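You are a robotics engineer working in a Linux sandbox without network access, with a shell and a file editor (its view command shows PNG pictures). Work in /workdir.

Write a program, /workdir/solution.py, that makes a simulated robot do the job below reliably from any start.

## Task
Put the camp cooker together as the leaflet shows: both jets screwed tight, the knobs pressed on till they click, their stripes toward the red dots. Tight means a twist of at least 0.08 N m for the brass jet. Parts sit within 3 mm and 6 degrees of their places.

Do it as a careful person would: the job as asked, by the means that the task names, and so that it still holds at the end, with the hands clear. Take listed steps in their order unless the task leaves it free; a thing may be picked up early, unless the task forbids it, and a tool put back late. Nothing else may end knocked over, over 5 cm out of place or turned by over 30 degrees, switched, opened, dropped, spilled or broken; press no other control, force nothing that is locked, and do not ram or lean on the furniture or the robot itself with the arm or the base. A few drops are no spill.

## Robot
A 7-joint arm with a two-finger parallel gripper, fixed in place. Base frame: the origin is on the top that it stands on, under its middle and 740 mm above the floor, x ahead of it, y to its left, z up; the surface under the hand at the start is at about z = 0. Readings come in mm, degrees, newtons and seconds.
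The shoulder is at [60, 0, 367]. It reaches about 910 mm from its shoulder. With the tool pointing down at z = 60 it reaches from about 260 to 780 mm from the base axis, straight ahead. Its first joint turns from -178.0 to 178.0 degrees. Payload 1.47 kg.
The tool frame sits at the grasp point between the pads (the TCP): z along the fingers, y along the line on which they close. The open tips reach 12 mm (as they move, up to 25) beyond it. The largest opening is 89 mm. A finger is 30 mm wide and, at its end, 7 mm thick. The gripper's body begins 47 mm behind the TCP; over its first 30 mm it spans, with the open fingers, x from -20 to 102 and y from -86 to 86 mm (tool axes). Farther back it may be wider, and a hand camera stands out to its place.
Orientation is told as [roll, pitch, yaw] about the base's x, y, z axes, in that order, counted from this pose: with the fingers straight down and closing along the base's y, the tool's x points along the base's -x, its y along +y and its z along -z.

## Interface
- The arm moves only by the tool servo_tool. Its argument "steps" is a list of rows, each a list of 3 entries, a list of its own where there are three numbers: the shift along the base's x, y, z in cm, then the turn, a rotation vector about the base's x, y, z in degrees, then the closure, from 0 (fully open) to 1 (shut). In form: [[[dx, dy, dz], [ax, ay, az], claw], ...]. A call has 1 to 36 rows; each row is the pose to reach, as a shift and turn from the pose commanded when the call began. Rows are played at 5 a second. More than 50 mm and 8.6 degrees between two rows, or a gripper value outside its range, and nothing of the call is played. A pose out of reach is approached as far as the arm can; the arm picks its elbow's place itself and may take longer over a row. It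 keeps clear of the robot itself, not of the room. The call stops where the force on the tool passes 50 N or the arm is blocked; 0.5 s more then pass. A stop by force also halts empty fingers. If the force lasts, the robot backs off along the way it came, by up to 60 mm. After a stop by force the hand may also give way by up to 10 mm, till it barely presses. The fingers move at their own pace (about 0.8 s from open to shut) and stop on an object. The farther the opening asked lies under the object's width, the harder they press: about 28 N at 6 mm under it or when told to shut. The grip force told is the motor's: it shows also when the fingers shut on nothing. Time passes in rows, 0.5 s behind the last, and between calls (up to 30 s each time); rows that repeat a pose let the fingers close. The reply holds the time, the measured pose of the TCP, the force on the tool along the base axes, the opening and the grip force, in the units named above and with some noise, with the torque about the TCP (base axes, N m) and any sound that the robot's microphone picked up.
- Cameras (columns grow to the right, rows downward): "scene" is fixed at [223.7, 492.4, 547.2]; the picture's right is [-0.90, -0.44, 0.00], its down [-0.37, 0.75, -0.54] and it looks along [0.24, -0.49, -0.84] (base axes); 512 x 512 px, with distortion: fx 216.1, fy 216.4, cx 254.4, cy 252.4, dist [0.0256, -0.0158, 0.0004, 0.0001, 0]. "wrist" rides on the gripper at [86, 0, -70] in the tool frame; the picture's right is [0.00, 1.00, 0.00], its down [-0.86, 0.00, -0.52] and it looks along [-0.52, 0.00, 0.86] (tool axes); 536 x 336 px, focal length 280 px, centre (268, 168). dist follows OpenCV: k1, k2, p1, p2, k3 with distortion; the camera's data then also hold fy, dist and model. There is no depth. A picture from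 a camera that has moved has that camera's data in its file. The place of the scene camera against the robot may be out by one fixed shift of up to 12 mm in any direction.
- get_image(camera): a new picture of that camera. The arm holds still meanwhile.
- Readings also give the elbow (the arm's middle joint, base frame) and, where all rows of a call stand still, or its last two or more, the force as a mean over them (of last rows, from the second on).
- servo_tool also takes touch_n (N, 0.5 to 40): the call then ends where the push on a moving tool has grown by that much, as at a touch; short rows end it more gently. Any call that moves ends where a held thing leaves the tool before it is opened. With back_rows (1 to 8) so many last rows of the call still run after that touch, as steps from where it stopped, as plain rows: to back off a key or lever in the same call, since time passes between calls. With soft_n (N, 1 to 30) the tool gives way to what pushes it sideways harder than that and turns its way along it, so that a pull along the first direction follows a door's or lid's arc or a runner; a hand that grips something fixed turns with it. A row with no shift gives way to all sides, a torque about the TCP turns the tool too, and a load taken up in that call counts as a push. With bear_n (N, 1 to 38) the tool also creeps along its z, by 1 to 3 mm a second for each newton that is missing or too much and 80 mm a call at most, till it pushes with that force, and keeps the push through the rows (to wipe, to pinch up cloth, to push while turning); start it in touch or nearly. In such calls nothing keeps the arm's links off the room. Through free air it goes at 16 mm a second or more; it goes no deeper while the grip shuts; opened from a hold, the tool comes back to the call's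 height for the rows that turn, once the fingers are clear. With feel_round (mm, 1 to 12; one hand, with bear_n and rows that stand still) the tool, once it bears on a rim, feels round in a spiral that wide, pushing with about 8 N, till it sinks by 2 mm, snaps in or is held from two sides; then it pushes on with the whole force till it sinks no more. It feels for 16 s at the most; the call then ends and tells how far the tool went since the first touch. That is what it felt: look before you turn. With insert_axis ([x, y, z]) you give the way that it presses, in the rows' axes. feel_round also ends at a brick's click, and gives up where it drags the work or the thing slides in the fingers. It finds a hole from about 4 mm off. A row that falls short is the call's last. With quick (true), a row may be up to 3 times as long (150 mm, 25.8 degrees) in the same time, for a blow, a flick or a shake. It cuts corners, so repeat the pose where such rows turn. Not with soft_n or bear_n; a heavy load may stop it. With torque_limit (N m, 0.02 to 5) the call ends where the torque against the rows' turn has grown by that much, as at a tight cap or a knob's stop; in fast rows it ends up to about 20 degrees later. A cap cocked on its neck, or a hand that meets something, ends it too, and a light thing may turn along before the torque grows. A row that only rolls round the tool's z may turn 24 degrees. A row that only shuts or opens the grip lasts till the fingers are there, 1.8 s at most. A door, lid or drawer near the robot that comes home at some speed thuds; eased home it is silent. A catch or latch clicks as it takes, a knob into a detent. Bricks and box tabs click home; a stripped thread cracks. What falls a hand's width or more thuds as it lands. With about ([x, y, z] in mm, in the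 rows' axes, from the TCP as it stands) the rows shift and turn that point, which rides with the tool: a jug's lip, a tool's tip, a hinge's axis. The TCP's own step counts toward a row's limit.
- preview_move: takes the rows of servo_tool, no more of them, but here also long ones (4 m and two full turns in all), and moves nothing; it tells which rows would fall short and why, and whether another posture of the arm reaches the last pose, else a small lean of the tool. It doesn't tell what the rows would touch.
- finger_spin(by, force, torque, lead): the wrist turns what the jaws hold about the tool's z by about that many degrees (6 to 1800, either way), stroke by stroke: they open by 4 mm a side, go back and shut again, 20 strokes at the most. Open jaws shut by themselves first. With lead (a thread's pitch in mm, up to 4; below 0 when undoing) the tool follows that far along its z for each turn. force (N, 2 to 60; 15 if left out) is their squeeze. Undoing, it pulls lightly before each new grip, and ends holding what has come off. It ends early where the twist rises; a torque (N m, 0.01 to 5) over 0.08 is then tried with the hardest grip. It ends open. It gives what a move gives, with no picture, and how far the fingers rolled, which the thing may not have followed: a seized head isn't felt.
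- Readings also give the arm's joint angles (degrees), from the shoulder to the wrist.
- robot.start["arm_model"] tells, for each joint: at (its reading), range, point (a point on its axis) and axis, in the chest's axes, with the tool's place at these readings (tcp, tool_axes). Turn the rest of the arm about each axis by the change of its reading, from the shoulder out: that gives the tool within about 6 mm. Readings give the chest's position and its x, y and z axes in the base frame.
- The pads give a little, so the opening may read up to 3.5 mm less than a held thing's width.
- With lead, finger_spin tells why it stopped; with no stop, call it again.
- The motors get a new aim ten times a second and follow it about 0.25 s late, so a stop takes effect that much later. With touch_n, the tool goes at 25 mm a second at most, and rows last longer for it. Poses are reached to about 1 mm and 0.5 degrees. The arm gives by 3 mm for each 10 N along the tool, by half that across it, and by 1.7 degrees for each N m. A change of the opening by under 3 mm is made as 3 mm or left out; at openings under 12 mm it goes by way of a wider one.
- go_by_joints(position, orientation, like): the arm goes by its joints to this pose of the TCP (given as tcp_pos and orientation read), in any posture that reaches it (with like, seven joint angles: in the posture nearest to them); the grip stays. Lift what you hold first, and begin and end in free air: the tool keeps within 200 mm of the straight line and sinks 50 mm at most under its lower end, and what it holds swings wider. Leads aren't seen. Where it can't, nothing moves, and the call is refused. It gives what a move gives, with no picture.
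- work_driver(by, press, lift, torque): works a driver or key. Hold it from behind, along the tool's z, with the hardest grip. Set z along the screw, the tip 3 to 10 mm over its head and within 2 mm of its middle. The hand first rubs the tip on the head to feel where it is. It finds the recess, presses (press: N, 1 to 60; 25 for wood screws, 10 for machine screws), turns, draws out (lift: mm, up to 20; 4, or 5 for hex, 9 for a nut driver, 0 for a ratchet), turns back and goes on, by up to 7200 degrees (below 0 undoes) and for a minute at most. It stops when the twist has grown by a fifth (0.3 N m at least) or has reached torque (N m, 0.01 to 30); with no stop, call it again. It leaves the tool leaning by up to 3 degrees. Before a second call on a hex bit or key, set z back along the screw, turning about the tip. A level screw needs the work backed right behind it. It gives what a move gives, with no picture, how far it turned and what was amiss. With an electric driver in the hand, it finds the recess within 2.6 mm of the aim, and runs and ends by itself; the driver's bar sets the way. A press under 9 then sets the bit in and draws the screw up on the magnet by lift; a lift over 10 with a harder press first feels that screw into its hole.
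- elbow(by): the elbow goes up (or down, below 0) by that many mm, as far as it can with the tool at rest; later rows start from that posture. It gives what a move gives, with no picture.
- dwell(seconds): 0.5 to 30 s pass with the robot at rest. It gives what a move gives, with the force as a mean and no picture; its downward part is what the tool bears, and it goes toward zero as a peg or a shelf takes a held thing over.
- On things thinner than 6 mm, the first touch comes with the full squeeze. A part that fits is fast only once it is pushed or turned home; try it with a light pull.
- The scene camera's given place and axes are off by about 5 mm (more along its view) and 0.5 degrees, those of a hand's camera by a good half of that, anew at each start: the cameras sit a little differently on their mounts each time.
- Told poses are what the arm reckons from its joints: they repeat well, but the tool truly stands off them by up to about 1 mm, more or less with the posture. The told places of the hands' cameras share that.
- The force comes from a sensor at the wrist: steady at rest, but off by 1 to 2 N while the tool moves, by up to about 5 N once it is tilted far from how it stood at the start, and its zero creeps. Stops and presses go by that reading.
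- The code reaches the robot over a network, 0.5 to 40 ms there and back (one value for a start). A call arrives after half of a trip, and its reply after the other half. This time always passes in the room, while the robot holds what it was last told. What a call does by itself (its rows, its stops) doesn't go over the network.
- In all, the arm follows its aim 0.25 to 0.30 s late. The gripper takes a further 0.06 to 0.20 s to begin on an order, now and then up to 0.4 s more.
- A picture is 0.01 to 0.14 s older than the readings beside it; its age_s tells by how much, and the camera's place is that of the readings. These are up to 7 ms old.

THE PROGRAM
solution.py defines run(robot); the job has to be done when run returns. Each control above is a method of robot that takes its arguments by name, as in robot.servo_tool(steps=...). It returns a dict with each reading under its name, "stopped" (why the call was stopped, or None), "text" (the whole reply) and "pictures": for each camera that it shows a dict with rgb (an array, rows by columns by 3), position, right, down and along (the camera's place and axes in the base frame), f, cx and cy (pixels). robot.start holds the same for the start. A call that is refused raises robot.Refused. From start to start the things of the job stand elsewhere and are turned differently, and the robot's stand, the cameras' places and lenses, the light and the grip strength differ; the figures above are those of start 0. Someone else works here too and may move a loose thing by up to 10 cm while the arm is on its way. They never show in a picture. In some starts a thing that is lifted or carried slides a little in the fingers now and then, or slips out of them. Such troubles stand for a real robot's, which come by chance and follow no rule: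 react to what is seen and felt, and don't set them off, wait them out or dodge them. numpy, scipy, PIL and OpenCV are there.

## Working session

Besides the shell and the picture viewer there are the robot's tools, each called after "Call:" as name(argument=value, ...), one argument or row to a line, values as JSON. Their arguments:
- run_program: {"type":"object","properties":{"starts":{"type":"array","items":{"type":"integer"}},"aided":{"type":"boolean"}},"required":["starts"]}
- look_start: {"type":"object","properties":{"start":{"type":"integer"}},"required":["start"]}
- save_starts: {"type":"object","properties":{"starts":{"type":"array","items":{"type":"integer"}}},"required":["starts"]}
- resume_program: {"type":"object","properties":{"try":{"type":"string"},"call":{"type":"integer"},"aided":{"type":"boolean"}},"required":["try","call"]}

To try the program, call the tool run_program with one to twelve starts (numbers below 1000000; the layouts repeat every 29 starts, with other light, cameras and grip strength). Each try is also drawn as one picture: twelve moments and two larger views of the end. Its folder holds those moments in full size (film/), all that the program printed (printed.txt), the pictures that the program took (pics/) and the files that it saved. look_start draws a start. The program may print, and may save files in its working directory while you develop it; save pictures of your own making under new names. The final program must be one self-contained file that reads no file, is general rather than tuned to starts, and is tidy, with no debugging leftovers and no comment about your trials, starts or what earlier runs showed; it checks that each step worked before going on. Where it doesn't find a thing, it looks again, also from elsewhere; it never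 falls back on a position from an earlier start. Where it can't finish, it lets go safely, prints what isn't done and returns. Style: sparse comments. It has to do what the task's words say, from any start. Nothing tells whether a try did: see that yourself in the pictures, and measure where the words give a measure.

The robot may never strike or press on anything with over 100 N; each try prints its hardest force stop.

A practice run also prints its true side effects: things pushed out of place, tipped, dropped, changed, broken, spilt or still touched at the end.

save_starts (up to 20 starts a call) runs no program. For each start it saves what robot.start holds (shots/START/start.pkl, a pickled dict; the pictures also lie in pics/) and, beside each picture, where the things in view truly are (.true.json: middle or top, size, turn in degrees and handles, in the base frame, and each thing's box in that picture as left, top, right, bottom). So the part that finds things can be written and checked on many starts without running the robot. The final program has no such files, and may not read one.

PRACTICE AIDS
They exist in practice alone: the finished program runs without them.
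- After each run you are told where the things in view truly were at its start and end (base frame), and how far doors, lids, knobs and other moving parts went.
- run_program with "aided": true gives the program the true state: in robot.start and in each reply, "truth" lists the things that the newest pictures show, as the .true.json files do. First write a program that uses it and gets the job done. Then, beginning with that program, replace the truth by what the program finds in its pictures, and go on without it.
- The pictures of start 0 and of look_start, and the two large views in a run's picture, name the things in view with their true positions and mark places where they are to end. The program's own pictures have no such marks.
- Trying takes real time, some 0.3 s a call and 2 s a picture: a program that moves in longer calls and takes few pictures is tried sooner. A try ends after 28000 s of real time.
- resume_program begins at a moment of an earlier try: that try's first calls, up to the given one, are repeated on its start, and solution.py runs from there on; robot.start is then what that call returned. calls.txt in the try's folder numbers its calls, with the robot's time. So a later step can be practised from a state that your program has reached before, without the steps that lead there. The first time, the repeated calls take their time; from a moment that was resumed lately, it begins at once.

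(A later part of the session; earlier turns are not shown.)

Call:
run_program(
  starts=[125,126,128,129],
)

```text
start 125: the program ran to its end; ended at 1066 s after 522 calls; force stops 0; side effects: none; picture: runs/083_start125/film.png
truly, at the start (base frame, mm): cooker case middle [286.0, 76.0, 39.0], turned -89.0 degrees; drip dish middle [325.0, 563.0, 7.0], turned 92.0 degrees; large burner ring middle [110.0, -203.0, 17.0], turned -155.0 degrees; large burner cap middle [239.0, -391.0, 8.0], turned -34.0 degrees; pan support middle [136.0, 506.0, 31.0], turned 56.0 degrees; drip dish middle [385.0, -165.0, 7.0], turned -90.0 degrees; small burner ring middle [442.0, 31.0, 17.0], turned 79.0 degrees; small burner cap middle [441.0, -372.0, 8.0], turned -133.0 degrees; pan support middle [528.0, -188.0, 31.0], turned -119.0 degrees; wind shield middle [272.0, 376.0, 49.0], turned -69.0 degrees; wind shield middle [311.0, 391.0, 49.0], turned -69.0 degrees; wind shield middle [350.0, 406.0, 49.0], turned -69.0 degrees; wind shield middle [390.0, 421.0, 49.0], turned -69.0 degrees; gas knob middle [192.0, -229.0, 13.0], turned -42.0 degrees; gas knob middle [249.0, -224.0, 13.0], turned -20.0 degrees; cooker leaflet middle [586.0, 143.0, 133.0], turned -88.0 degrees
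truly, at the end (base frame, mm): cooker case middle [286.0, 76.0, 39.0], turned -89.0 degrees; drip dish middle [296.0, 164.0, 62.0], turned 43.0 degrees; large burner ring middle [297.0, 163.0, 74.0], turned -45.0 degrees; large burner cap middle [296.0, 163.0, 93.0], turned 66.0 degrees; pan support middle [299.0, 3.0, 86.0], turned 1.0 degrees; drip dish middle [299.0, 4.0, 62.0], turned -69.0 degrees; small burner ring middle [299.0, 3.0, 74.0], turned -130.0 degrees; small burner cap middle [299.0, 3.0, 93.0], turned -93.0 degrees; pan support middle [297.0, 163.0, 86.0], turned -89.0 degrees; wind shield middle [292.0, 243.0, 98.0], turned -179.0 degrees; wind shield middle [380.0, 161.0, 98.0], turned -89.0 degrees; wind shield middle [296.0, -75.0, 98.0], turned -179.0 degrees; wind shield middle [381.0, 8.0, 98.0], turned -89.0 degrees; gas knob middle [203.0, 162.0, 70.0], turned -89.0 degrees; gas knob middle [205.0, 2.0, 70.0], turned -89.0 degrees; cooker leaflet middle [586.0, 143.0, 133.0], turned -88.0 degrees

start 126: the program ran to its end; ended at 1048 s after 496 calls; force stops 0; side effects: none; picture: runs/083_start126/film.png
truly, at the start (base frame, mm): cooker case middle [335.0, -26.0, 39.0], turned -102.0 degrees; drip dish middle [181.0, 431.0, 7.0], turned -44.0 degrees; large burner ring middle [479.0, -547.0, 17.0], turned -86.0 degrees; large burner cap middle [237.0, -459.0, 8.0], turned 170.0 degrees; pan support middle [177.0, 283.0, 31.0], turned -32.0 degrees; drip dish middle [436.0, -311.0, 7.0], turned -92.0 degrees; small burner ring middle [340.0, -357.0, 17.0], turned -75.0 degrees; small burner cap middle [271.0, -315.0, 8.0], turned -91.0 degrees; pan support middle [151.0, -337.0, 31.0], turned 84.0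 degrees; wind shield middle [362.0, 260.0, 49.0], turned -88.0 degrees; wind shield middle [404.0, 262.0, 49.0], turned -88.0 degrees; wind shield middle [446.0, 263.0, 49.0], turned -88.0 degrees; wind shield middle [488.0, 265.0, 49.0], turned -88.0 degrees; brass jet middle [353.0, -497.0, 7.0], turned -106.0 degrees; gas knob middle [267.0, -550.0, 13.0], turned 84.0 degrees; brass jet middle [383.0, -449.0, 7.0], turned 90.0 degrees
truly, at the end (base frame, mm): cooker case middle [334.0, -25.0, 39.0], turned -102.0 degrees; drip dish middle [363.0, 57.0, 62.0], turned -115.0 degrees; large burner ring middle [364.0, 58.0, 74.0], turned -28.0 degrees; large burner cap middle [364.0, 58.0, 93.0], turned -112.0 degrees; pan support middle [364.0, 57.0, 86.0], turned -102.0 degrees; drip dish middle [330.0, -99.0, 62.0], turned -74.0 degrees; small burner ring middle [331.0, -100.0, 74.0], turned -46.0 degrees; small burner cap middle [331.0, -100.0, 93.0], turned -51.0 degrees; pan support middle [331.0, -99.0, 86.0], turned 168.0 degrees; wind shield middle [377.0, 138.0, 98.0], turned 168.0 degrees; wind shield middle [443.0, 37.0, 98.0], turned -102.0 degrees; wind shield middle [411.0, -111.0, 98.0], turned 78.0 degrees; wind shield middle [310.0, -176.0, 98.0], turned 168.0 degrees; gas knob middle [272.0, 77.0, 70.0], turned -102.0 degrees; gas knob middle [239.0, -80.0, 70.0], turned -102.0 degrees; cooker leaflet middle [658.0, -80.0, 133.0], turned -89.0 degrees
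Trying again: stopped in row 13: the held thing left the tool; the commanded pose is now the measured one

start 128: the program ran to its end; ended at 1025 s after 497 calls; force stops 0; side effects: none; picture: runs/083_start128/film.png
truly, at the start (base frame, mm): cooker case middle [275.0, 126.0, 39.0], turned -90.0 degrees; drip dish middle [141.0, 554.0, 7.0], turned 111.0 degrees; large burner ring middle [378.0, -264.0, 17.0], turned -92.0 degrees; large burner cap middle [203.0, -400.0, 8.0], turned -163.0 degrees; pan support middle [123.0, 392.0, 31.0], turned -116.0 degrees; drip dish middle [391.0, -133.0, 7.0], turned -84.0 degrees; small burner ring middle [293.0, -187.0, 17.0], turned -135.0 degrees; small burner cap middle [211.0, -210.0, 8.0], turned -83.0 degrees; pan support middle [515.0, -340.0, 31.0], turned 149.0 degrees; wind shield middle [301.0, 429.0, 49.0], turned -79.0 degrees; wind shield middle [343.0, 437.0, 49.0], turned -79.0 degrees; wind shield middle [384.0, 445.0, 49.0], turned -79.0 degrees; wind shield middle [425.0, 453.0, 49.0], turned -79.0 degrees; gas knob middle [433.0, 126.0, 13.0], turned 71.0 degrees; gas knob middle [459.0, -30.0, 13.0], turned 111.0 degrees; cooker leaflet middle [597.0, 125.0, 133.0], turned -89.0 degrees
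truly, at the end (base frame, mm): cooker case middle [274.0, 126.0, 39.0], turned -90.0 degrees; drip dish middle [286.0, 53.0, 62.0], turned 32.0 degrees; large burner ring middle [285.0, 213.0, 74.0], turned -12.0 degrees; large burner cap middle [285.0, 212.0, 93.0], turned -53.0 degrees; pan support middle [286.0, 53.0, 86.0], turned -179.0 degrees; drip dish middle [285.0, 213.0, 62.0], turned -45.0 degrees; small burner ring middle [286.0, 53.0, 74.0], turned -85.0 degrees; small burner cap middle [286.0, 53.0, 93.0], turned -23.0 degrees; pan support middle [285.0, 213.0, 86.0], turned -180.0 degrees; wind shield middle [281.0, 293.0, 98.0], turned -179.0 degrees; wind shield middle [367.0, 210.0, 98.0], turned -90.0 degrees; wind shield middle [370.0, 58.0, 98.0], turned -90.0 degrees; wind shield middle [283.0, -27.0, 98.0], turned -179.0 degrees; gas knob middle [191.0, 212.0, 70.0], turned -89.0 degrees; gas knob middle [192.0, 52.0, 70.0], turned -89.0 degrees; cooker leaflet middle [597.0, 125.0, 133.0], turned -89.0 degrees

start 129: the program ran to its end; ended at 1014 s after 481 calls; force stops 0; side effects: none; picture: runs/083_start129/film.png
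truly, at the start (base frame, mm): cooker case middle [362.0, 174.0, 39.0], turned -88.0 degrees; drip dish middle [440.0, 645.0, 7.0], turned -94.0 degrees; large burner ring middle [324.0, -206.0, 17.0], turned 3.0 degrees; large burner cap middle [136.0, -348.0, 8.0], turned 175.0 degrees; pan support middle [120.0, 331.0, 31.0], turned -53.0 degrees; drip dish middle [434.0, -105.0, 7.0], turned -90.0 degrees; small burner ring middle [151.0, -168.0, 17.0], turned 166.0 degrees; small burner cap middle [426.0, -335.0, 8.0], turned -9.0 degrees; pan support middle [466.0, -228.0, 31.0], turned -102.0 degrees; wind shield middle [283.0, 486.0, 49.0], turned -108.0 degrees; wind shield middle [323.0, 473.0, 49.0], turned -108.0 degrees; wind shield middle [363.0, 460.0, 49.0], turned -108.0 degrees; wind shield middle [403.0, 447.0, 49.0], turned -108.0 degrees; gas knob middle [554.0, -88.0, 13.0], turned -108.0 degrees; gas knob middle [281.0, -89.0, 13.0], turned -13.0 degrees; cooker leaflet middle [634.0, 239.0, 133.0], turned -81.0 degrees
truly, at the end (base frame, mm): cooker case middle [362.0, 174.0, 39.0], turned -89.0 degrees; drip dish middle [375.0, 101.0, 62.0], turned -103.0 degrees; large burner ring middle [372.0, 261.0, 74.0], turned 84.0 degrees; large burner cap middle [373.0, 262.0, 93.0], turned -63.0 degrees; pan support middle [376.0, 101.0, 86.0], turned -89.0 degrees; drip dish middle [372.0, 261.0, 62.0], turned -49.0 degrees; small burner ring middle [376.0, 101.0, 74.0], turned -113.0 degrees; small burner cap middle [376.0, 101.0, 93.0], turned 51.0 degrees; pan support middle [371.0, 261.0, 86.0], turned -89.0 degrees; wind shield middle [366.0, 341.0, 98.0], turned -179.0 degrees; wind shield middle [453.0, 259.0, 98.0], turned -89.0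 degrees; wind shield middle [458.0, 108.0, 98.0], turned -89.0 degrees; wind shield middle [373.0, 21.0, 98.0], turned -178.0 degrees; gas knob middle [278.0, 259.0, 70.0], turned -89.0 degrees; gas knob middle [281.0, 99.0, 70.0], turned -89.0 degrees; cooker leaflet middle [634.0, 239.0, 133.0], turned -81.0 degrees
```

Call:
run_program(
  starts=[20,21,22,23,24,25,26,27,28,130],
)

```text
start 20: the program ran to its end; ended at 1059 s after 529 calls; force stops 0; side effects: none; picture: runs/084_start20/film.png
truly, at the start (base frame, mm): cooker case middle [308.0, 155.0, 39.0], turned -86.0 degrees; drip dish middle [101.0, 658.0, 7.0], turned 102.0 degrees; large burner ring middle [304.0, -303.0, 17.0], turned 5.0 degrees; large burner cap middle [100.0, -232.0, 8.0], turned 135.0 degrees; pan support middle [85.0, 319.0, 31.0], turned 106.0 degrees; drip dish middle [416.0, -128.0, 7.0], turned -88.0 degrees; small burner ring middle [317.0, -85.0, 17.0], turned 17.0 degrees; small burner cap middle [239.0, -110.0, 8.0], turned -94.0 degrees; pan support middle [535.0, -245.0, 31.0], turned 84.0 degrees; wind shield middle [287.0, 444.0, 49.0], turned -73.0 degrees; wind shield middle [327.0, 456.0, 49.0], turned -73.0 degrees; wind shield middle [367.0, 468.0, 49.0], turned -73.0 degrees; wind shield middle [407.0, 481.0, 49.0], turned -73.0 degrees; gas knob middle [473.0, 57.0, 13.0], turned -70.0 degrees; gas knob middle [440.0, -225.0, 13.0], turned -97.0 degrees; shield rack middle [346.0, 462.0, 13.0], turned -73.0 degrees
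truly, at the end (base frame, mm): cooker case middle [308.0, 155.0, 39.0], turned -86.0 degrees; drip dish middle [314.0, 242.0, 62.0], turned 36.0 degrees; large burner ring middle [314.0, 243.0, 74.0], turned 96.0 degrees; large burner cap middle [314.0, 242.0, 93.0], turned -101.0 degrees; pan support middle [325.0, 82.0, 86.0], turned 4.0 degrees; drip dish middle [325.0, 83.0, 62.0], turned -54.0 degrees; small burner ring middle [325.0, 83.0, 74.0], turned 51.0 degrees; small burner cap middle [325.0, 82.0, 93.0], turned -50.0 degrees; pan support middle [314.0, 242.0, 86.0], turned 94.0 degrees; wind shield middle [397.0, 244.0, 98.0], turned -86.0 degrees; wind shield middle [408.0, 93.0, 98.0], turned -86.0 degrees; wind shield middle [328.0, 3.0, 98.0], turned -176.0 degrees; wind shield middle [305.0, 322.0, 98.0], turned -176.0 degrees; gas knob middle [220.0, 236.0, 70.0], turned -86.0 degrees; gas knob middle [232.0, 76.0, 70.0], turned -86.0 degrees; cooker leaflet middle [634.0, 112.0, 133.0], turned -84.0 degrees

start 21: the program ran to its end; ended at 1229 s after 594 calls; force stops 0; side effects: none; picture: runs/084_start21/film.png
truly, at the start (base frame, mm): cooker case middle [277.0, 11.0, 39.0], turned -82.0 degrees; drip dish middle [155.0, 438.0, 7.0], turned -163.0 degrees; large burner ring middle [511.0, -293.0, 17.0], turned -131.0 degrees; large burner cap middle [108.0, -525.0, 8.0], turned -120.0 degrees; pan support middle [180.0, 285.0, 31.0], turned 6.0 degrees; drip dish middle [405.0, -268.0, 7.0], turned -91.0 degrees; small burner ring middle [235.0, -317.0, 17.0], turned -100.0 degrees; small burner cap middle [143.0, -256.0, 8.0], turned -67.0 degrees; pan support middle [316.0, -451.0, 31.0], turned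 -115.0 degrees; wind shield middle [292.0, 324.0, 49.0], turned -91.0 degrees; wind shield middle [334.0, 324.0, 49.0], turned -91.0 degrees; wind shield middle [376.0, 323.0, 49.0], turned -91.0 degrees; wind shield middle [418.0, 323.0, 49.0], turned -91.0 degrees; gas knob middle [106.0, -393.0, 13.0], turned -99.0 degrees; gas knob middle [336.0, -351.0, 13.0], turned -50.0 degrees; cooker leaflet middle [568.0, 11.0, 133.0], turned -92.0 degrees
truly, at the end (base frame, mm): cooker case middle [277.0, 11.0, 39.0], turned -82.0 degrees; drip dish middle [277.0, 98.0, 62.0], turned 144.0 degrees; large burner ring middle [277.0, 99.0, 74.0], turned -83.0 degrees; large burner cap middle [277.0, 98.0, 93.0], turned -12.0 degrees; pan support middle [276.0, 99.0, 86.0], turned -82.0 degrees; drip dish middle [299.0, -59.0, 62.0], turned -63.0 degrees; small burner ring middle [299.0, -60.0, 74.0], turned -52.0 degrees; small burner cap middle [299.0, -60.0, 93.0], turned -6.0 degrees; pan support middle [298.0, -60.0, 86.0], turned -82.0 degrees; wind shield middle [358.0, 107.0, 98.0], turned -82.0 degrees; wind shield middle [380.0, -45.0, 98.0], turned 98.0 degrees; wind shield middle [306.0, -138.0, 98.0], turned -172.0 degrees; wind shield middle [262.0, 178.0, 98.0], turned -172.0 degrees; gas knob middle [206.0, -73.0, 70.0], turned -82.0 degrees; gas knob middle [184.0, 86.0, 70.0], turned -82.0 degrees; cooker leaflet middle [568.0, 11.0, 133.0], turned -92.0 degrees
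Trying again: stopped in row 4: the held thing left the tool; the commanded pose is now the measured one

start 22: the program ran to its end; ended at 1118 s after 549 calls; force stops 0; side effects: none; picture: runs/084_start22/film.png
truly, at the start (base frame, mm): cooker case middle [303.0, 101.0, 39.0], turned -91.0 degrees; drip dish middle [34.0, 481.0, 7.0], turned 95.0 degrees; large burner ring middle [211.0, -236.0, 17.0], turned 104.0 degrees; large burner cap middle [61.0, -356.0, 8.0], turned -17.0 degrees; pan support middle [104.0, 295.0, 31.0], turned -66.0 degrees; drip dish middle [352.0, -154.0, 7.0], turned -105.0 degrees; small burner ring middle [324.0, -262.0, 17.0], turned 158.0 degrees; small burner cap middle [239.0, -153.0, 8.0], turned -156.0 degrees; pan support middle [518.0, -384.0, 31.0], turned 107.0 degrees; wind shield middle [309.0, 459.0, 49.0], turned -99.0 degrees; wind shield middle [350.0, 452.0, 49.0], turned -99.0 degrees; wind shield middle [391.0, 445.0, 49.0], turned -99.0 degrees; wind shield middle [433.0, 439.0, 49.0], turned -99.0 degrees; brass jet middle [105.0, -422.0, 7.0], turned 65.0 degrees; gas knob middle [453.0, -147.0, 13.0], turned -143.0 degrees; brass jet middle [303.0, -337.0, 7.0], turned 6.0 degrees
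truly, at the end (base frame, mm): cooker case middle [301.0, 102.0, 39.0], turned -91.0 degrees; drip dish middle [316.0, 188.0, 62.0], turned 12.0 degrees; large burner ring middle [316.0, 188.0, 74.0], turned -164.0 degrees; large burner cap middle [315.0, 188.0, 93.0], turned 112.0 degrees; pan support middle [315.0, 189.0, 86.0], turned 179.0 degrees; drip dish middle [313.0, 28.0, 62.0], turned -68.0 degrees; small burner ring middle [312.0, 29.0, 74.0], turned -153.0 degrees; small burner cap middle [312.0, 29.0, 93.0], turned -108.0 degrees; pan support middle [313.0, 28.0, 86.0], turned 179.0 degrees; wind shield middle [312.0, 267.0, 98.0], turned 179.0 degrees; wind shield middle [397.0, 183.0, 98.0], turned -91.0 degrees; wind shield middle [393.0, 32.0, 98.0], turned -91.0 degrees; wind shield middle [306.0, -51.0, 98.0], turned 179.0 degrees; gas knob middle [221.0, 190.0, 70.0], turned -91.0 degrees; gas knob middle [218.0, 30.0, 70.0], turned -91.0 degrees; cooker leaflet middle [612.0, 94.0, 133.0], turned -93.0 degrees
Trying again: stopped in row 4: the held thing left the tool; the commanded pose is now the measured one

start 23: the program ran to its end; ended at 1135 s after 561 calls; force stops 0; side effects: none; picture: runs/084_start23/film.png
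truly, at the start (base frame, mm): cooker case middle [317.0, 93.0, 39.0], turned -89.0 degrees; drip dish middle [152.0, 572.0, 7.0], turned -15.0 degrees; large burner ring middle [383.0, -308.0, 17.0], turned 139.0 degrees; large burner cap middle [184.0, -275.0, 8.0], turned 80.0 degrees; pan support middle [116.0, 354.0, 31.0], turned 163.0 degrees; drip dish middle [502.0, -185.0, 7.0], turned 151.0 degrees; small burner ring middle [374.0, -132.0, 17.0], turned 1.0 degrees; small burner cap middle [264.0, -403.0, 8.0], turned 89.0 degrees; pan support middle [546.0, -346.0, 31.0], turned -12.0 degrees; wind shield middle [250.0, 424.0, 49.0], turned -124.0 degrees; wind shield middle [285.0, 401.0, 49.0], turned -124.0 degrees; wind shield middle [320.0, 377.0, 49.0], turned -124.0 degrees; wind shield middle [355.0, 354.0, 49.0], turned -124.0 degrees; brass jet middle [21.0, -204.0, 7.0], turned -170.0 degrees; gas knob middle [291.0, -205.0, 13.0], turned 35.0 degrees; gas knob middle [518.0, -39.0, 13.0], turned -13.0 degrees
truly, at the end (base frame, mm): cooker case middle [316.0, 93.0, 39.0], turned -89.0 degrees; drip dish middle [326.0, 180.0, 62.0], turned -84.0 degrees; large burner ring middle [327.0, 179.0, 74.0], turned -149.0 degrees; large burner cap middle [326.0, 180.0, 93.0], turned -178.0 degrees; pan support middle [326.0, 179.0, 86.0], turned 91.0 degrees; drip dish middle [331.0, 20.0, 62.0], turned -178.0 degrees; small burner ring middle [329.0, 20.0, 74.0], turned 62.0 degrees; small burner cap middle [330.0, 19.0, 93.0], turned 151.0 degrees; pan support middle [330.0, 20.0, 86.0], turned 1.0 degrees; wind shield middle [410.0, 177.0, 98.0], turned -89.0 degrees; wind shield middle [328.0, -59.0, 98.0], turned -179.0 degrees; wind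 shield middle [412.0, 26.0, 98.0], turned -88.0 degrees; wind shield middle [321.0, 259.0, 98.0], turned -178.0 degrees; gas knob middle [232.0, 178.0, 70.0], turned -89.0 degrees; gas knob middle [236.0, 18.0, 70.0], turned -89.0 degrees; cooker leaflet middle [553.0, 225.0, 133.0], turned -89.0 degrees
Trying again: the drip dish was not gripped

start 24: the program ran to its end; ended at 1767 s after 928 calls; force stops 0; side effects: none; picture: runs/084_start24/film.png
truly, at the start (base frame, mm): cooker case middle [175.0, 301.0, 39.0], turned -43.0 degrees; drip dish middle [-253.0, 417.0, 7.0], turned -132.0 degrees; large burner ring middle [597.0, 333.0, 17.0], turned -40.0 degrees; large burner cap middle [429.0, -17.0, 8.0], turned 39.0 degrees; pan support middle [-122.0, 473.0, 31.0], turned 18.0 degrees; drip dish middle [403.0, 156.0, 7.0], turned 27.0 degrees; small burner ring middle [574.0, 21.0, 17.0], turned -39.0 degrees; small burner cap middle [431.0, -155.0, 8.0], turned 76.0 degrees; pan support middle [514.0, 275.0, 31.0], turned 27.0 degrees; wind shield middle [-7.0, 577.0, 49.0], turned -19.0 degrees; wind shield middle [7.0, 617.0, 49.0], turned -19.0 degrees; wind shield middle [21.0, 656.0, 49.0], turned -19.0 degrees; wind shield middle [34.0, 696.0, 49.0], turned -19.0 degrees; gas knob middle [356.0, 61.0, 13.0], turned -91.0 degrees; brass jet middle [266.0, 19.0, 7.0], turned 137.0 degrees; gas knob middle [597.0, 201.0, 13.0], turned -18.0 degrees
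truly, at the end (base frame, mm): cooker case middle [175.0, 301.0, 39.0], turned -43.0 degrees; drip dish middle [-253.0, 417.0, 7.0], turned -132.0 degrees; large burner ring middle [597.0, 333.0, 17.0], turned -40.0 degrees; large burner cap middle [429.0, -17.0, 8.0], turned 39.0 degrees; pan support middle [-122.0, 473.0, 31.0], turned 18.0 degrees; drip dish middle [403.0, 156.0, 7.0], turned 27.0 degrees; small burner ring middle [574.0, 21.0, 17.0], turned -39.0 degrees; small burner cap middle [431.0, -155.0, 8.0], turned 76.0 degrees; pan support middle [514.0, 275.0, 31.0], turned 27.0 degrees; wind shield middle [-7.0, 577.0, 49.0], turned -19.0 degrees; wind shield middle [7.0, 617.0, 49.0], turned -19.0 degrees; wind shield middle [21.0, 656.0, 49.0], turned -19.0 degrees; wind shield middle [34.0, 696.0, 49.0], turned -19.0 degrees; brass jet middle [120.0, 369.0, 76.0], turned 157.0 degrees; gas knob middle [356.0, 61.0, 13.0], turned -91.0 degrees; brass jet middle [214.0, 548.0, 7.0], turned -164.0 degrees
Trying again: something is in the way of the brass jet
Trying again: the brass jet was not gripped
Trying again: the brass jet was not gripped
Trying again: the brass jet was not gripped
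Trying again: there is no room to reach the brass jet
Trying again: the brass jet was not gripped
Trying again: the brass jet was not gripped
Trying again: no brass jet was found
Trying again: something is in the way of the brass jet
Not done: brass jet, drip dish, drip dish, large burner ring, small burner ring, large burner cap, small burner cap, pan support, pan support, gas knob, gas knob, wind shield, wind shield, wind shield, wind shield (no brass jet was found)

start 25: the program ran to its end; ended at 1100 s after 520 calls; force stops 0; side effects: none; picture: runs/084_start25/film.png
truly, at the start (base frame, mm): cooker case middle [297.0, 61.0, 39.0], turned -84.0 degrees; drip dish middle [200.0, 557.0, 7.0], turned -117.0 degrees; large burner ring middle [375.0, -386.0, 17.0], turned 83.0 degrees; large burner cap middle [74.0, -204.0, 8.0], turned -159.0 degrees; pan support middle [195.0, 374.0, 31.0], turned -34.0 degrees; drip dish middle [552.0, -217.0, 7.0], turned -13.0 degrees; small burner ring middle [367.0, -176.0, 17.0], turned -118.0 degrees; small burner cap middle [209.0, -290.0, 8.0], turned 19.0 degrees; pan support middle [547.0, -353.0, 31.0], turned 171.0 degrees; wind shield middle [383.0, 418.0, 49.0], turned -65.0 degrees; wind shield middle [421.0, 436.0, 49.0], turned -65.0 degrees; wind shield middle [459.0, 454.0, 49.0], turned -65.0 degrees; wind shield middle [497.0, 472.0, 49.0], turned -65.0 degrees; brass jet middle [460.0, -41.0, 7.0], turned 132.0 degrees; gas knob middle [220.0, -174.0, 13.0], turned 7.0 degrees; brass jet middle [428.0, -169.0, 7.0], turned 152.0 degrees
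truly, at the end (base frame, mm): cooker case middle [296.0, 61.0, 39.0], turned -84.0 degrees; drip dish middle [315.0, -11.0, 62.0], turned 170.0 degrees; large burner ring middle [298.0, 149.0, 74.0], turned 166.0 degrees; large burner cap middle [298.0, 148.0, 93.0], turned -33.0 degrees; pan support middle [299.0, 149.0, 86.0], turned -84.0 degrees; drip dish middle [299.0, 149.0, 62.0], turned 33.0 degrees; small burner ring middle [316.0, -11.0, 74.0], turned -92.0 degrees; small burner cap middle [316.0, -10.0, 93.0], turned 75.0 degrees; pan support middle [315.0, -10.0, 86.0], turned -174.0 degrees; wind shield middle [286.0, 227.0, 98.0], turned -174.0 degrees; wind shield middle [382.0, 154.0, 98.0], turned -84.0 degrees; wind shield middle [396.0, 2.0, 98.0], turned 96.0 degrees; wind shield middle [319.0, -89.0, 98.0], turned -174.0 degrees; gas knob middle [222.0, -20.0, 70.0], turned -84.0 degrees; gas knob middle [205.0, 139.0, 70.0], turned -84.0 degrees; cooker leaflet middle [628.0, 119.0, 133.0], turned -87.0 degrees
Trying again: the brass jet was not gripped

start 26: the program ran to its end; ended at 2140 s after 1051 calls; force stops 0; side effects: none; picture: runs/084_start26/film.png
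truly, at the start (base frame, mm): cooker case middle [305.0, 35.0, 39.0], turned -92.0 degrees; drip dish middle [79.0, 433.0, 7.0], turned 100.0 degrees; large burner ring middle [599.0, -296.0, 17.0], turned -106.0 degrees; large burner cap middle [173.0, -252.0, 8.0], turned -113.0 degrees; pan support middle [116.0, 288.0, 31.0], turned 173.0 degrees; drip dish middle [459.0, -207.0, 7.0], turned -91.0 degrees; small burner ring middle [286.0, -322.0, 17.0], turned 61.0 degrees; small burner cap middle [200.0, -339.0, 8.0], turned -11.0 degrees; pan support middle [442.0, -398.0, 31.0], turned 2.0 degrees; wind shield middle [387.0, 388.0, 49.0], turned -107.0 degrees; wind shield middle [427.0, 375.0, 49.0], turned -107.0 degrees; wind shield middle [468.0, 363.0, 49.0], turned -107.0 degrees; wind shield middle [508.0, 350.0, 49.0], turned -107.0 degrees; brass jet middle [260.0, -184.0, 7.0], turned -126.0 degrees; gas knob middle [205.0, -423.0, 13.0], turned -52.0 degrees; brass jet middle [436.0, -304.0, 7.0], turned -56.0 degrees
truly, at the end (base frame, mm): cooker case middle [301.0, 35.0, 39.0], turned -92.0 degrees; drip dish middle [317.0, 121.0, 62.0], turned 26.0 degrees; large burner ring middle [317.0, 121.0, 74.0], turned -69.0 degrees; large burner cap middle [318.0, 120.0, 93.0], turned -6.0 degrees; pan support middle [317.0, 121.0, 86.0], turned 88.0 degrees; drip dish middle [310.0, -39.0, 62.0], turned -74.0 degrees; small burner ring middle [311.0, -38.0, 74.0], turned 99.0 degrees; small burner cap middle [310.0, -39.0, 93.0], turned 49.0 degrees; pan support middle [311.0, -39.0, 86.0], turned 88.0 degrees; wind shield middle [254.0, -154.0, 30.0], turned -2.0 degrees; wind shield middle [428.0, 375.0, 49.0], turned -107.0 degrees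; wind shield middle [468.0, 363.0, 49.0], turned -107.0 degrees; wind shield middle [509.0, 350.0, 49.0], turned -107.0 degrees; gas knob middle [216.0, -35.0, 70.0], turned -93.0 degrees
Trying again: the large burner cap was not gripped
Trying again: stopped in row 4: the held thing left the tool; the commanded pose is now the measured one
Trying again: the wind shield does not go into its seat
Trying again: stopped in row 4: the held thing left the tool; the commanded pose is now the measured one
Trying again: stopped in row 6: the held thing left the tool; the commanded pose is now the measured one
Trying again: the wind shield was not gripped
Not done: wind shield, wind shield, wind shield, wind shield

start 27: the program ran to its end; ended at 1025 s after 492 calls; force stops 0; side effects: none; picture: runs/084_start27/film.png
truly, at the start (base frame, mm): cooker case middle [350.0, 156.0, 39.0], turned -97.0 degrees; drip dish middle [104.0, 613.0, 7.0], turned 5.0 degrees; large burner ring middle [376.0, -326.0, 17.0], turned -159.0 degrees; large burner cap middle [124.0, -206.0, 8.0], turned -99.0 degrees; pan support middle [143.0, 287.0, 31.0], turned 179.0 degrees; drip dish middle [433.0, -133.0, 7.0], turned -91.0 degrees; small burner ring middle [316.0, -205.0, 17.0], turned -87.0 degrees; small burner cap middle [195.0, -92.0, 8.0], turned -117.0 degrees; pan support middle [544.0, -278.0, 31.0], turned -28.0 degrees; wind shield middle [295.0, 467.0, 49.0], turned -101.0 degrees; wind shield middle [336.0, 459.0, 49.0], turned -101.0 degrees; wind shield middle [377.0, 451.0, 49.0], turned -101.0 degrees; wind shield middle [419.0, 444.0, 49.0], turned -101.0 degrees; gas knob middle [578.0, -131.0, 13.0], turned -40.0 degrees;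 gas knob middle [304.0, -97.0, 13.0], turned 80.0 degrees; cooker leaflet middle [645.0, 154.0, 133.0], turned -89.0 degrees
truly, at the end (base frame, mm): cooker case middle [349.0, 156.0, 39.0], turned -97.0 degrees; drip dish middle [372.0, 241.0, 62.0], turned -72.0 degrees; large burner ring middle [373.0, 241.0, 74.0], turned -76.0 degrees; large burner cap middle [372.0, 241.0, 93.0], turned 4.0 degrees; pan support middle [352.0, 82.0, 86.0], turned 83.0 degrees; drip dish middle [352.0, 81.0, 62.0], turned -58.0 degrees; small burner ring middle [352.0, 82.0, 74.0], turned -34.0 degrees; small burner cap middle [352.0, 82.0, 93.0], turned -74.0 degrees; pan support middle [372.0, 241.0, 86.0], turned -7.0 degrees; wind shield middle [453.0, 227.0, 98.0], turned -97.0 degrees; wind shield middle [434.0, 76.0, 98.0], turned -97.0 degrees; wind shield middle [339.0, 3.0, 98.0], turned 173.0 degrees; wind shield middle [378.0, 320.0, 98.0], turned 173.0 degrees; gas knob middle [259.0, 94.0, 70.0], turned -97.0 degrees; gas knob middle [279.0, 253.0, 70.0], turned -97.0 degrees; cooker leaflet middle [645.0, 154.0, 133.0], turned -89.0 degrees

start 28: the program ran to its end; ended at 1432 s after 699 calls; force stops 0; side effects: none; picture: runs/084_start28/film.png
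truly, at the start (base frame, mm): cooker case middle [291.0, 99.0, 39.0], turned -91.0 degrees; drip dish middle [133.0, 493.0, 7.0], turned 88.0 degrees; large burner ring middle [175.0, -157.0, 17.0], turned -145.0 degrees; large burner cap middle [248.0, -371.0, 8.0], turned 151.0 degrees; pan support middle [77.0, 326.0, 31.0], turned -112.0 degrees; drip dish middle [397.0, -178.0, 7.0], turned -158.0 degrees; small burner ring middle [356.0, -386.0, 17.0], turned -162.0 degrees; pan support middle [462.0, -316.0, 31.0], turned 27.0 degrees; wind shield middle [359.0, 472.0, 49.0], turned -128.0 degrees; wind shield middle [392.0, 446.0, 49.0], turned -128.0 degrees; wind shield middle [425.0, 420.0, 49.0], turned -128.0 degrees; wind shield middle [458.0, 394.0, 49.0], turned -128.0 degrees; gas knob middle [146.0, -280.0, 13.0], turned 123.0 degrees; brass jet middle [374.0, -297.0, 7.0], turned 37.0 degrees; gas knob middle [85.0, -276.0, 13.0], turned 122.0 degrees; cooker leaflet middle [578.0, 106.0, 133.0], turned -92.0 degrees
truly, at the end (base frame, mm): cooker case middle [291.0, 99.0, 39.0], turned -91.0 degrees; drip dish middle [304.0, 185.0, 62.0], turned 17.0 degrees; large burner ring middle [304.0, 185.0, 74.0], turned -56.0 degrees; large burner cap middle [304.0, 185.0, 93.0], turned -112.0 degrees; pan support middle [303.0, 185.0, 86.0], turned 179.0 degrees; drip dish middle [302.0, 26.0, 62.0], turned -114.0 degrees; small burner ring middle [302.0, 26.0, 74.0], turned -103.0 degrees; small burner cap middle [302.0, 26.0, 93.0], turned -74.0 degrees; pan support middle [301.0, 25.0, 86.0], turned 89.0 degrees; wind shield middle [301.0, 264.0, 98.0], turned 179.0 degrees; wind shield middle [384.0, 29.0, 98.0], turned -91.0 degrees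; wind shield middle [297.0, -55.0, 98.0], turned 179.0 degrees; wind shield middle [386.0, 180.0, 98.0], turned -91.0 degrees; gas knob middle [210.0, 187.0, 70.0], turned -91.0 degrees; gas knob middle [208.0, 27.0, 70.0], turned -91.0 degrees; cooker leaflet middle [578.0, 106.0, 133.0], turned -92.0 degrees
Trying again: stopped in row 5: the held thing left the tool; the commanded pose is now the measured one
Trying again: stopped in row 17: the held thing left the tool; the commanded pose is now the measured one
Trying again: stopped in row 8: the held thing left the tool; the commanded pose is now the measured one
Trying again: stopped in row 8: the held thing left the tool; the commanded pose is now the measured one
Trying again: stopped in row 9: the held thing left the tool; the commanded pose is now the measured one

start 130: the program ran to its end; ended at 1189 s after 579 calls; force stops 0; side effects: none; picture: runs/084_start130/film.png
truly, at the start (base frame, mm): cooker case middle [301.0, 33.0, 39.0], turned -95.0 degrees; drip dish middle [325.0, 458.0, 7.0], turned 42.0 degrees; large burner ring middle [355.0, -385.0, 17.0], turned -101.0 degrees; large burner cap middle [228.0, -435.0, 8.0], turned 36.0 degrees; pan support middle [188.0, 458.0, 31.0], turned -9.0 degrees; drip dish middle [452.0, -246.0, 7.0], turned 1.0 degrees; small burner ring middle [566.0, -371.0, 17.0], turned 1.0 degrees; small burner cap middle [263.0, -351.0, 8.0], turned -82.0 degrees; pan support middle [467.0, -376.0, 31.0], turned -89.0 degrees; wind shield middle [333.0, 310.0, 49.0], turned -90.0 degrees; wind shield middle [375.0, 310.0, 49.0], turned -90.0 degrees; wind shield middle [417.0, 310.0, 49.0], turned -90.0 degrees; wind shield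 middle [459.0, 310.0, 49.0], turned -90.0 degrees; gas knob middle [477.0, -485.0, 13.0], turned 101.0 degrees; gas knob middle [497.0, -44.0, 13.0], turned -50.0 degrees; shield rack middle [395.0, 310.0, 13.0], turned -90.0 degrees
truly, at the end (base frame, mm): cooker case middle [301.0, 33.0, 39.0], turned -95.0 degrees; drip dish middle [306.0, -40.0, 62.0], turned -25.0 degrees; large burner ring middle [320.0, 119.0, 74.0], turned -25.0 degrees; large burner cap middle [321.0, 119.0, 93.0], turned 131.0 degrees; pan support middle [320.0, 119.0, 86.0], turned -94.0 degrees; drip dish middle [320.0, 120.0, 62.0], turned 43.0 degrees; small burner ring middle [307.0, -40.0, 74.0], turned 37.0 degrees; small burner cap middle [308.0, -40.0, 93.0], turned -26.0 degrees; pan support middle [306.0, -40.0, 86.0], turned -95.0 degrees; wind shield middle [323.0, 199.0, 98.0], turned 176.0 degrees; wind shield middle [400.0, 108.0, 98.0], turned -95.0 degrees; wind shield middle [389.0, -43.0, 98.0], turned 85.0 degrees; wind shield middle [297.0, -120.0, 98.0], turned 175.0 degrees; gas knob middle [226.0, 127.0, 70.0], turned -95.0 degrees; gas knob middle [213.0, -33.0, 70.0], turned -95.0 degrees; cooker leaflet middle [657.0, -31.0, 133.0], turned -97.0 degrees
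Trying again: stopped in row 13: the held thing left the tool; the commanded pose is now the measured one
Trying again: stopped in row 8: the held thing left the tool; the commanded pose is now the measured one
```

View /workdir/runs/084_start24/film.png

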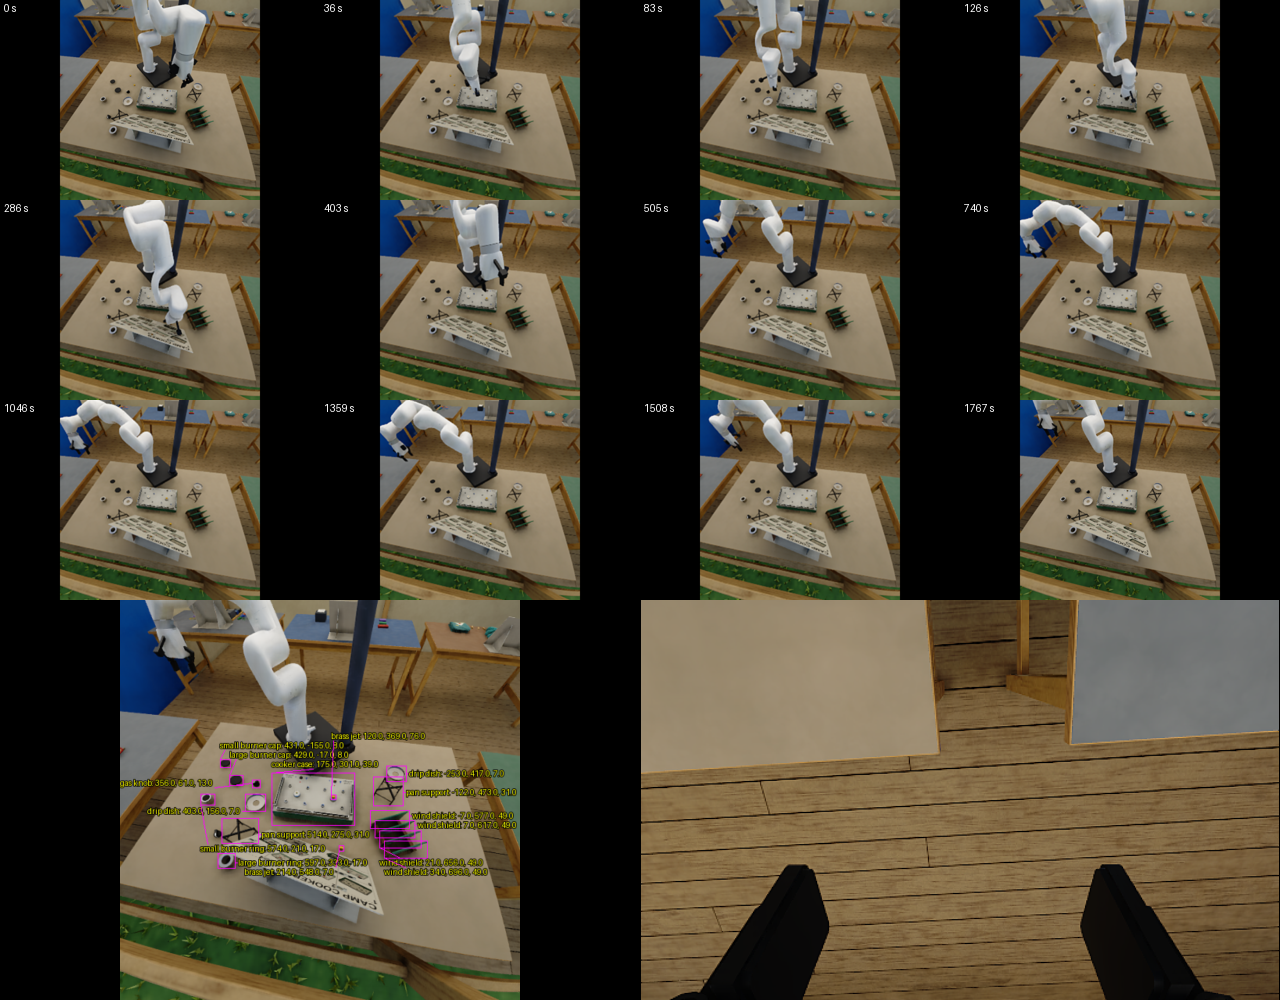

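Call:
save_starts(
  starts=[20,21,22,23,24,25,26,27,28],
)

```text
shots/20: start.pkl, pics/000_scene.true.json, pics/000_wrist.true.json
shots/21: start.pkl, pics/000_scene.true.json, pics/000_wrist.true.json
shots/22: start.pkl, pics/000_scene.true.json, pics/000_wrist.true.json
shots/23: start.pkl, pics/000_scene.true.json, pics/000_wrist.true.json
shots/24: start.pkl, pics/000_scene.true.json, pics/000_wrist.true.json
shots/25: start.pkl, pics/000_scene.true.json, pics/000_wrist.true.json
shots/26: start.pkl, pics/000_scene.true.json, pics/000_wrist.true.json
shots/27: start.pkl, pics/000_scene.true.json, pics/000_wrist.true.json
shots/28: start.pkl, pics/000_scene.true.json, pics/000_wrist.true.json
```

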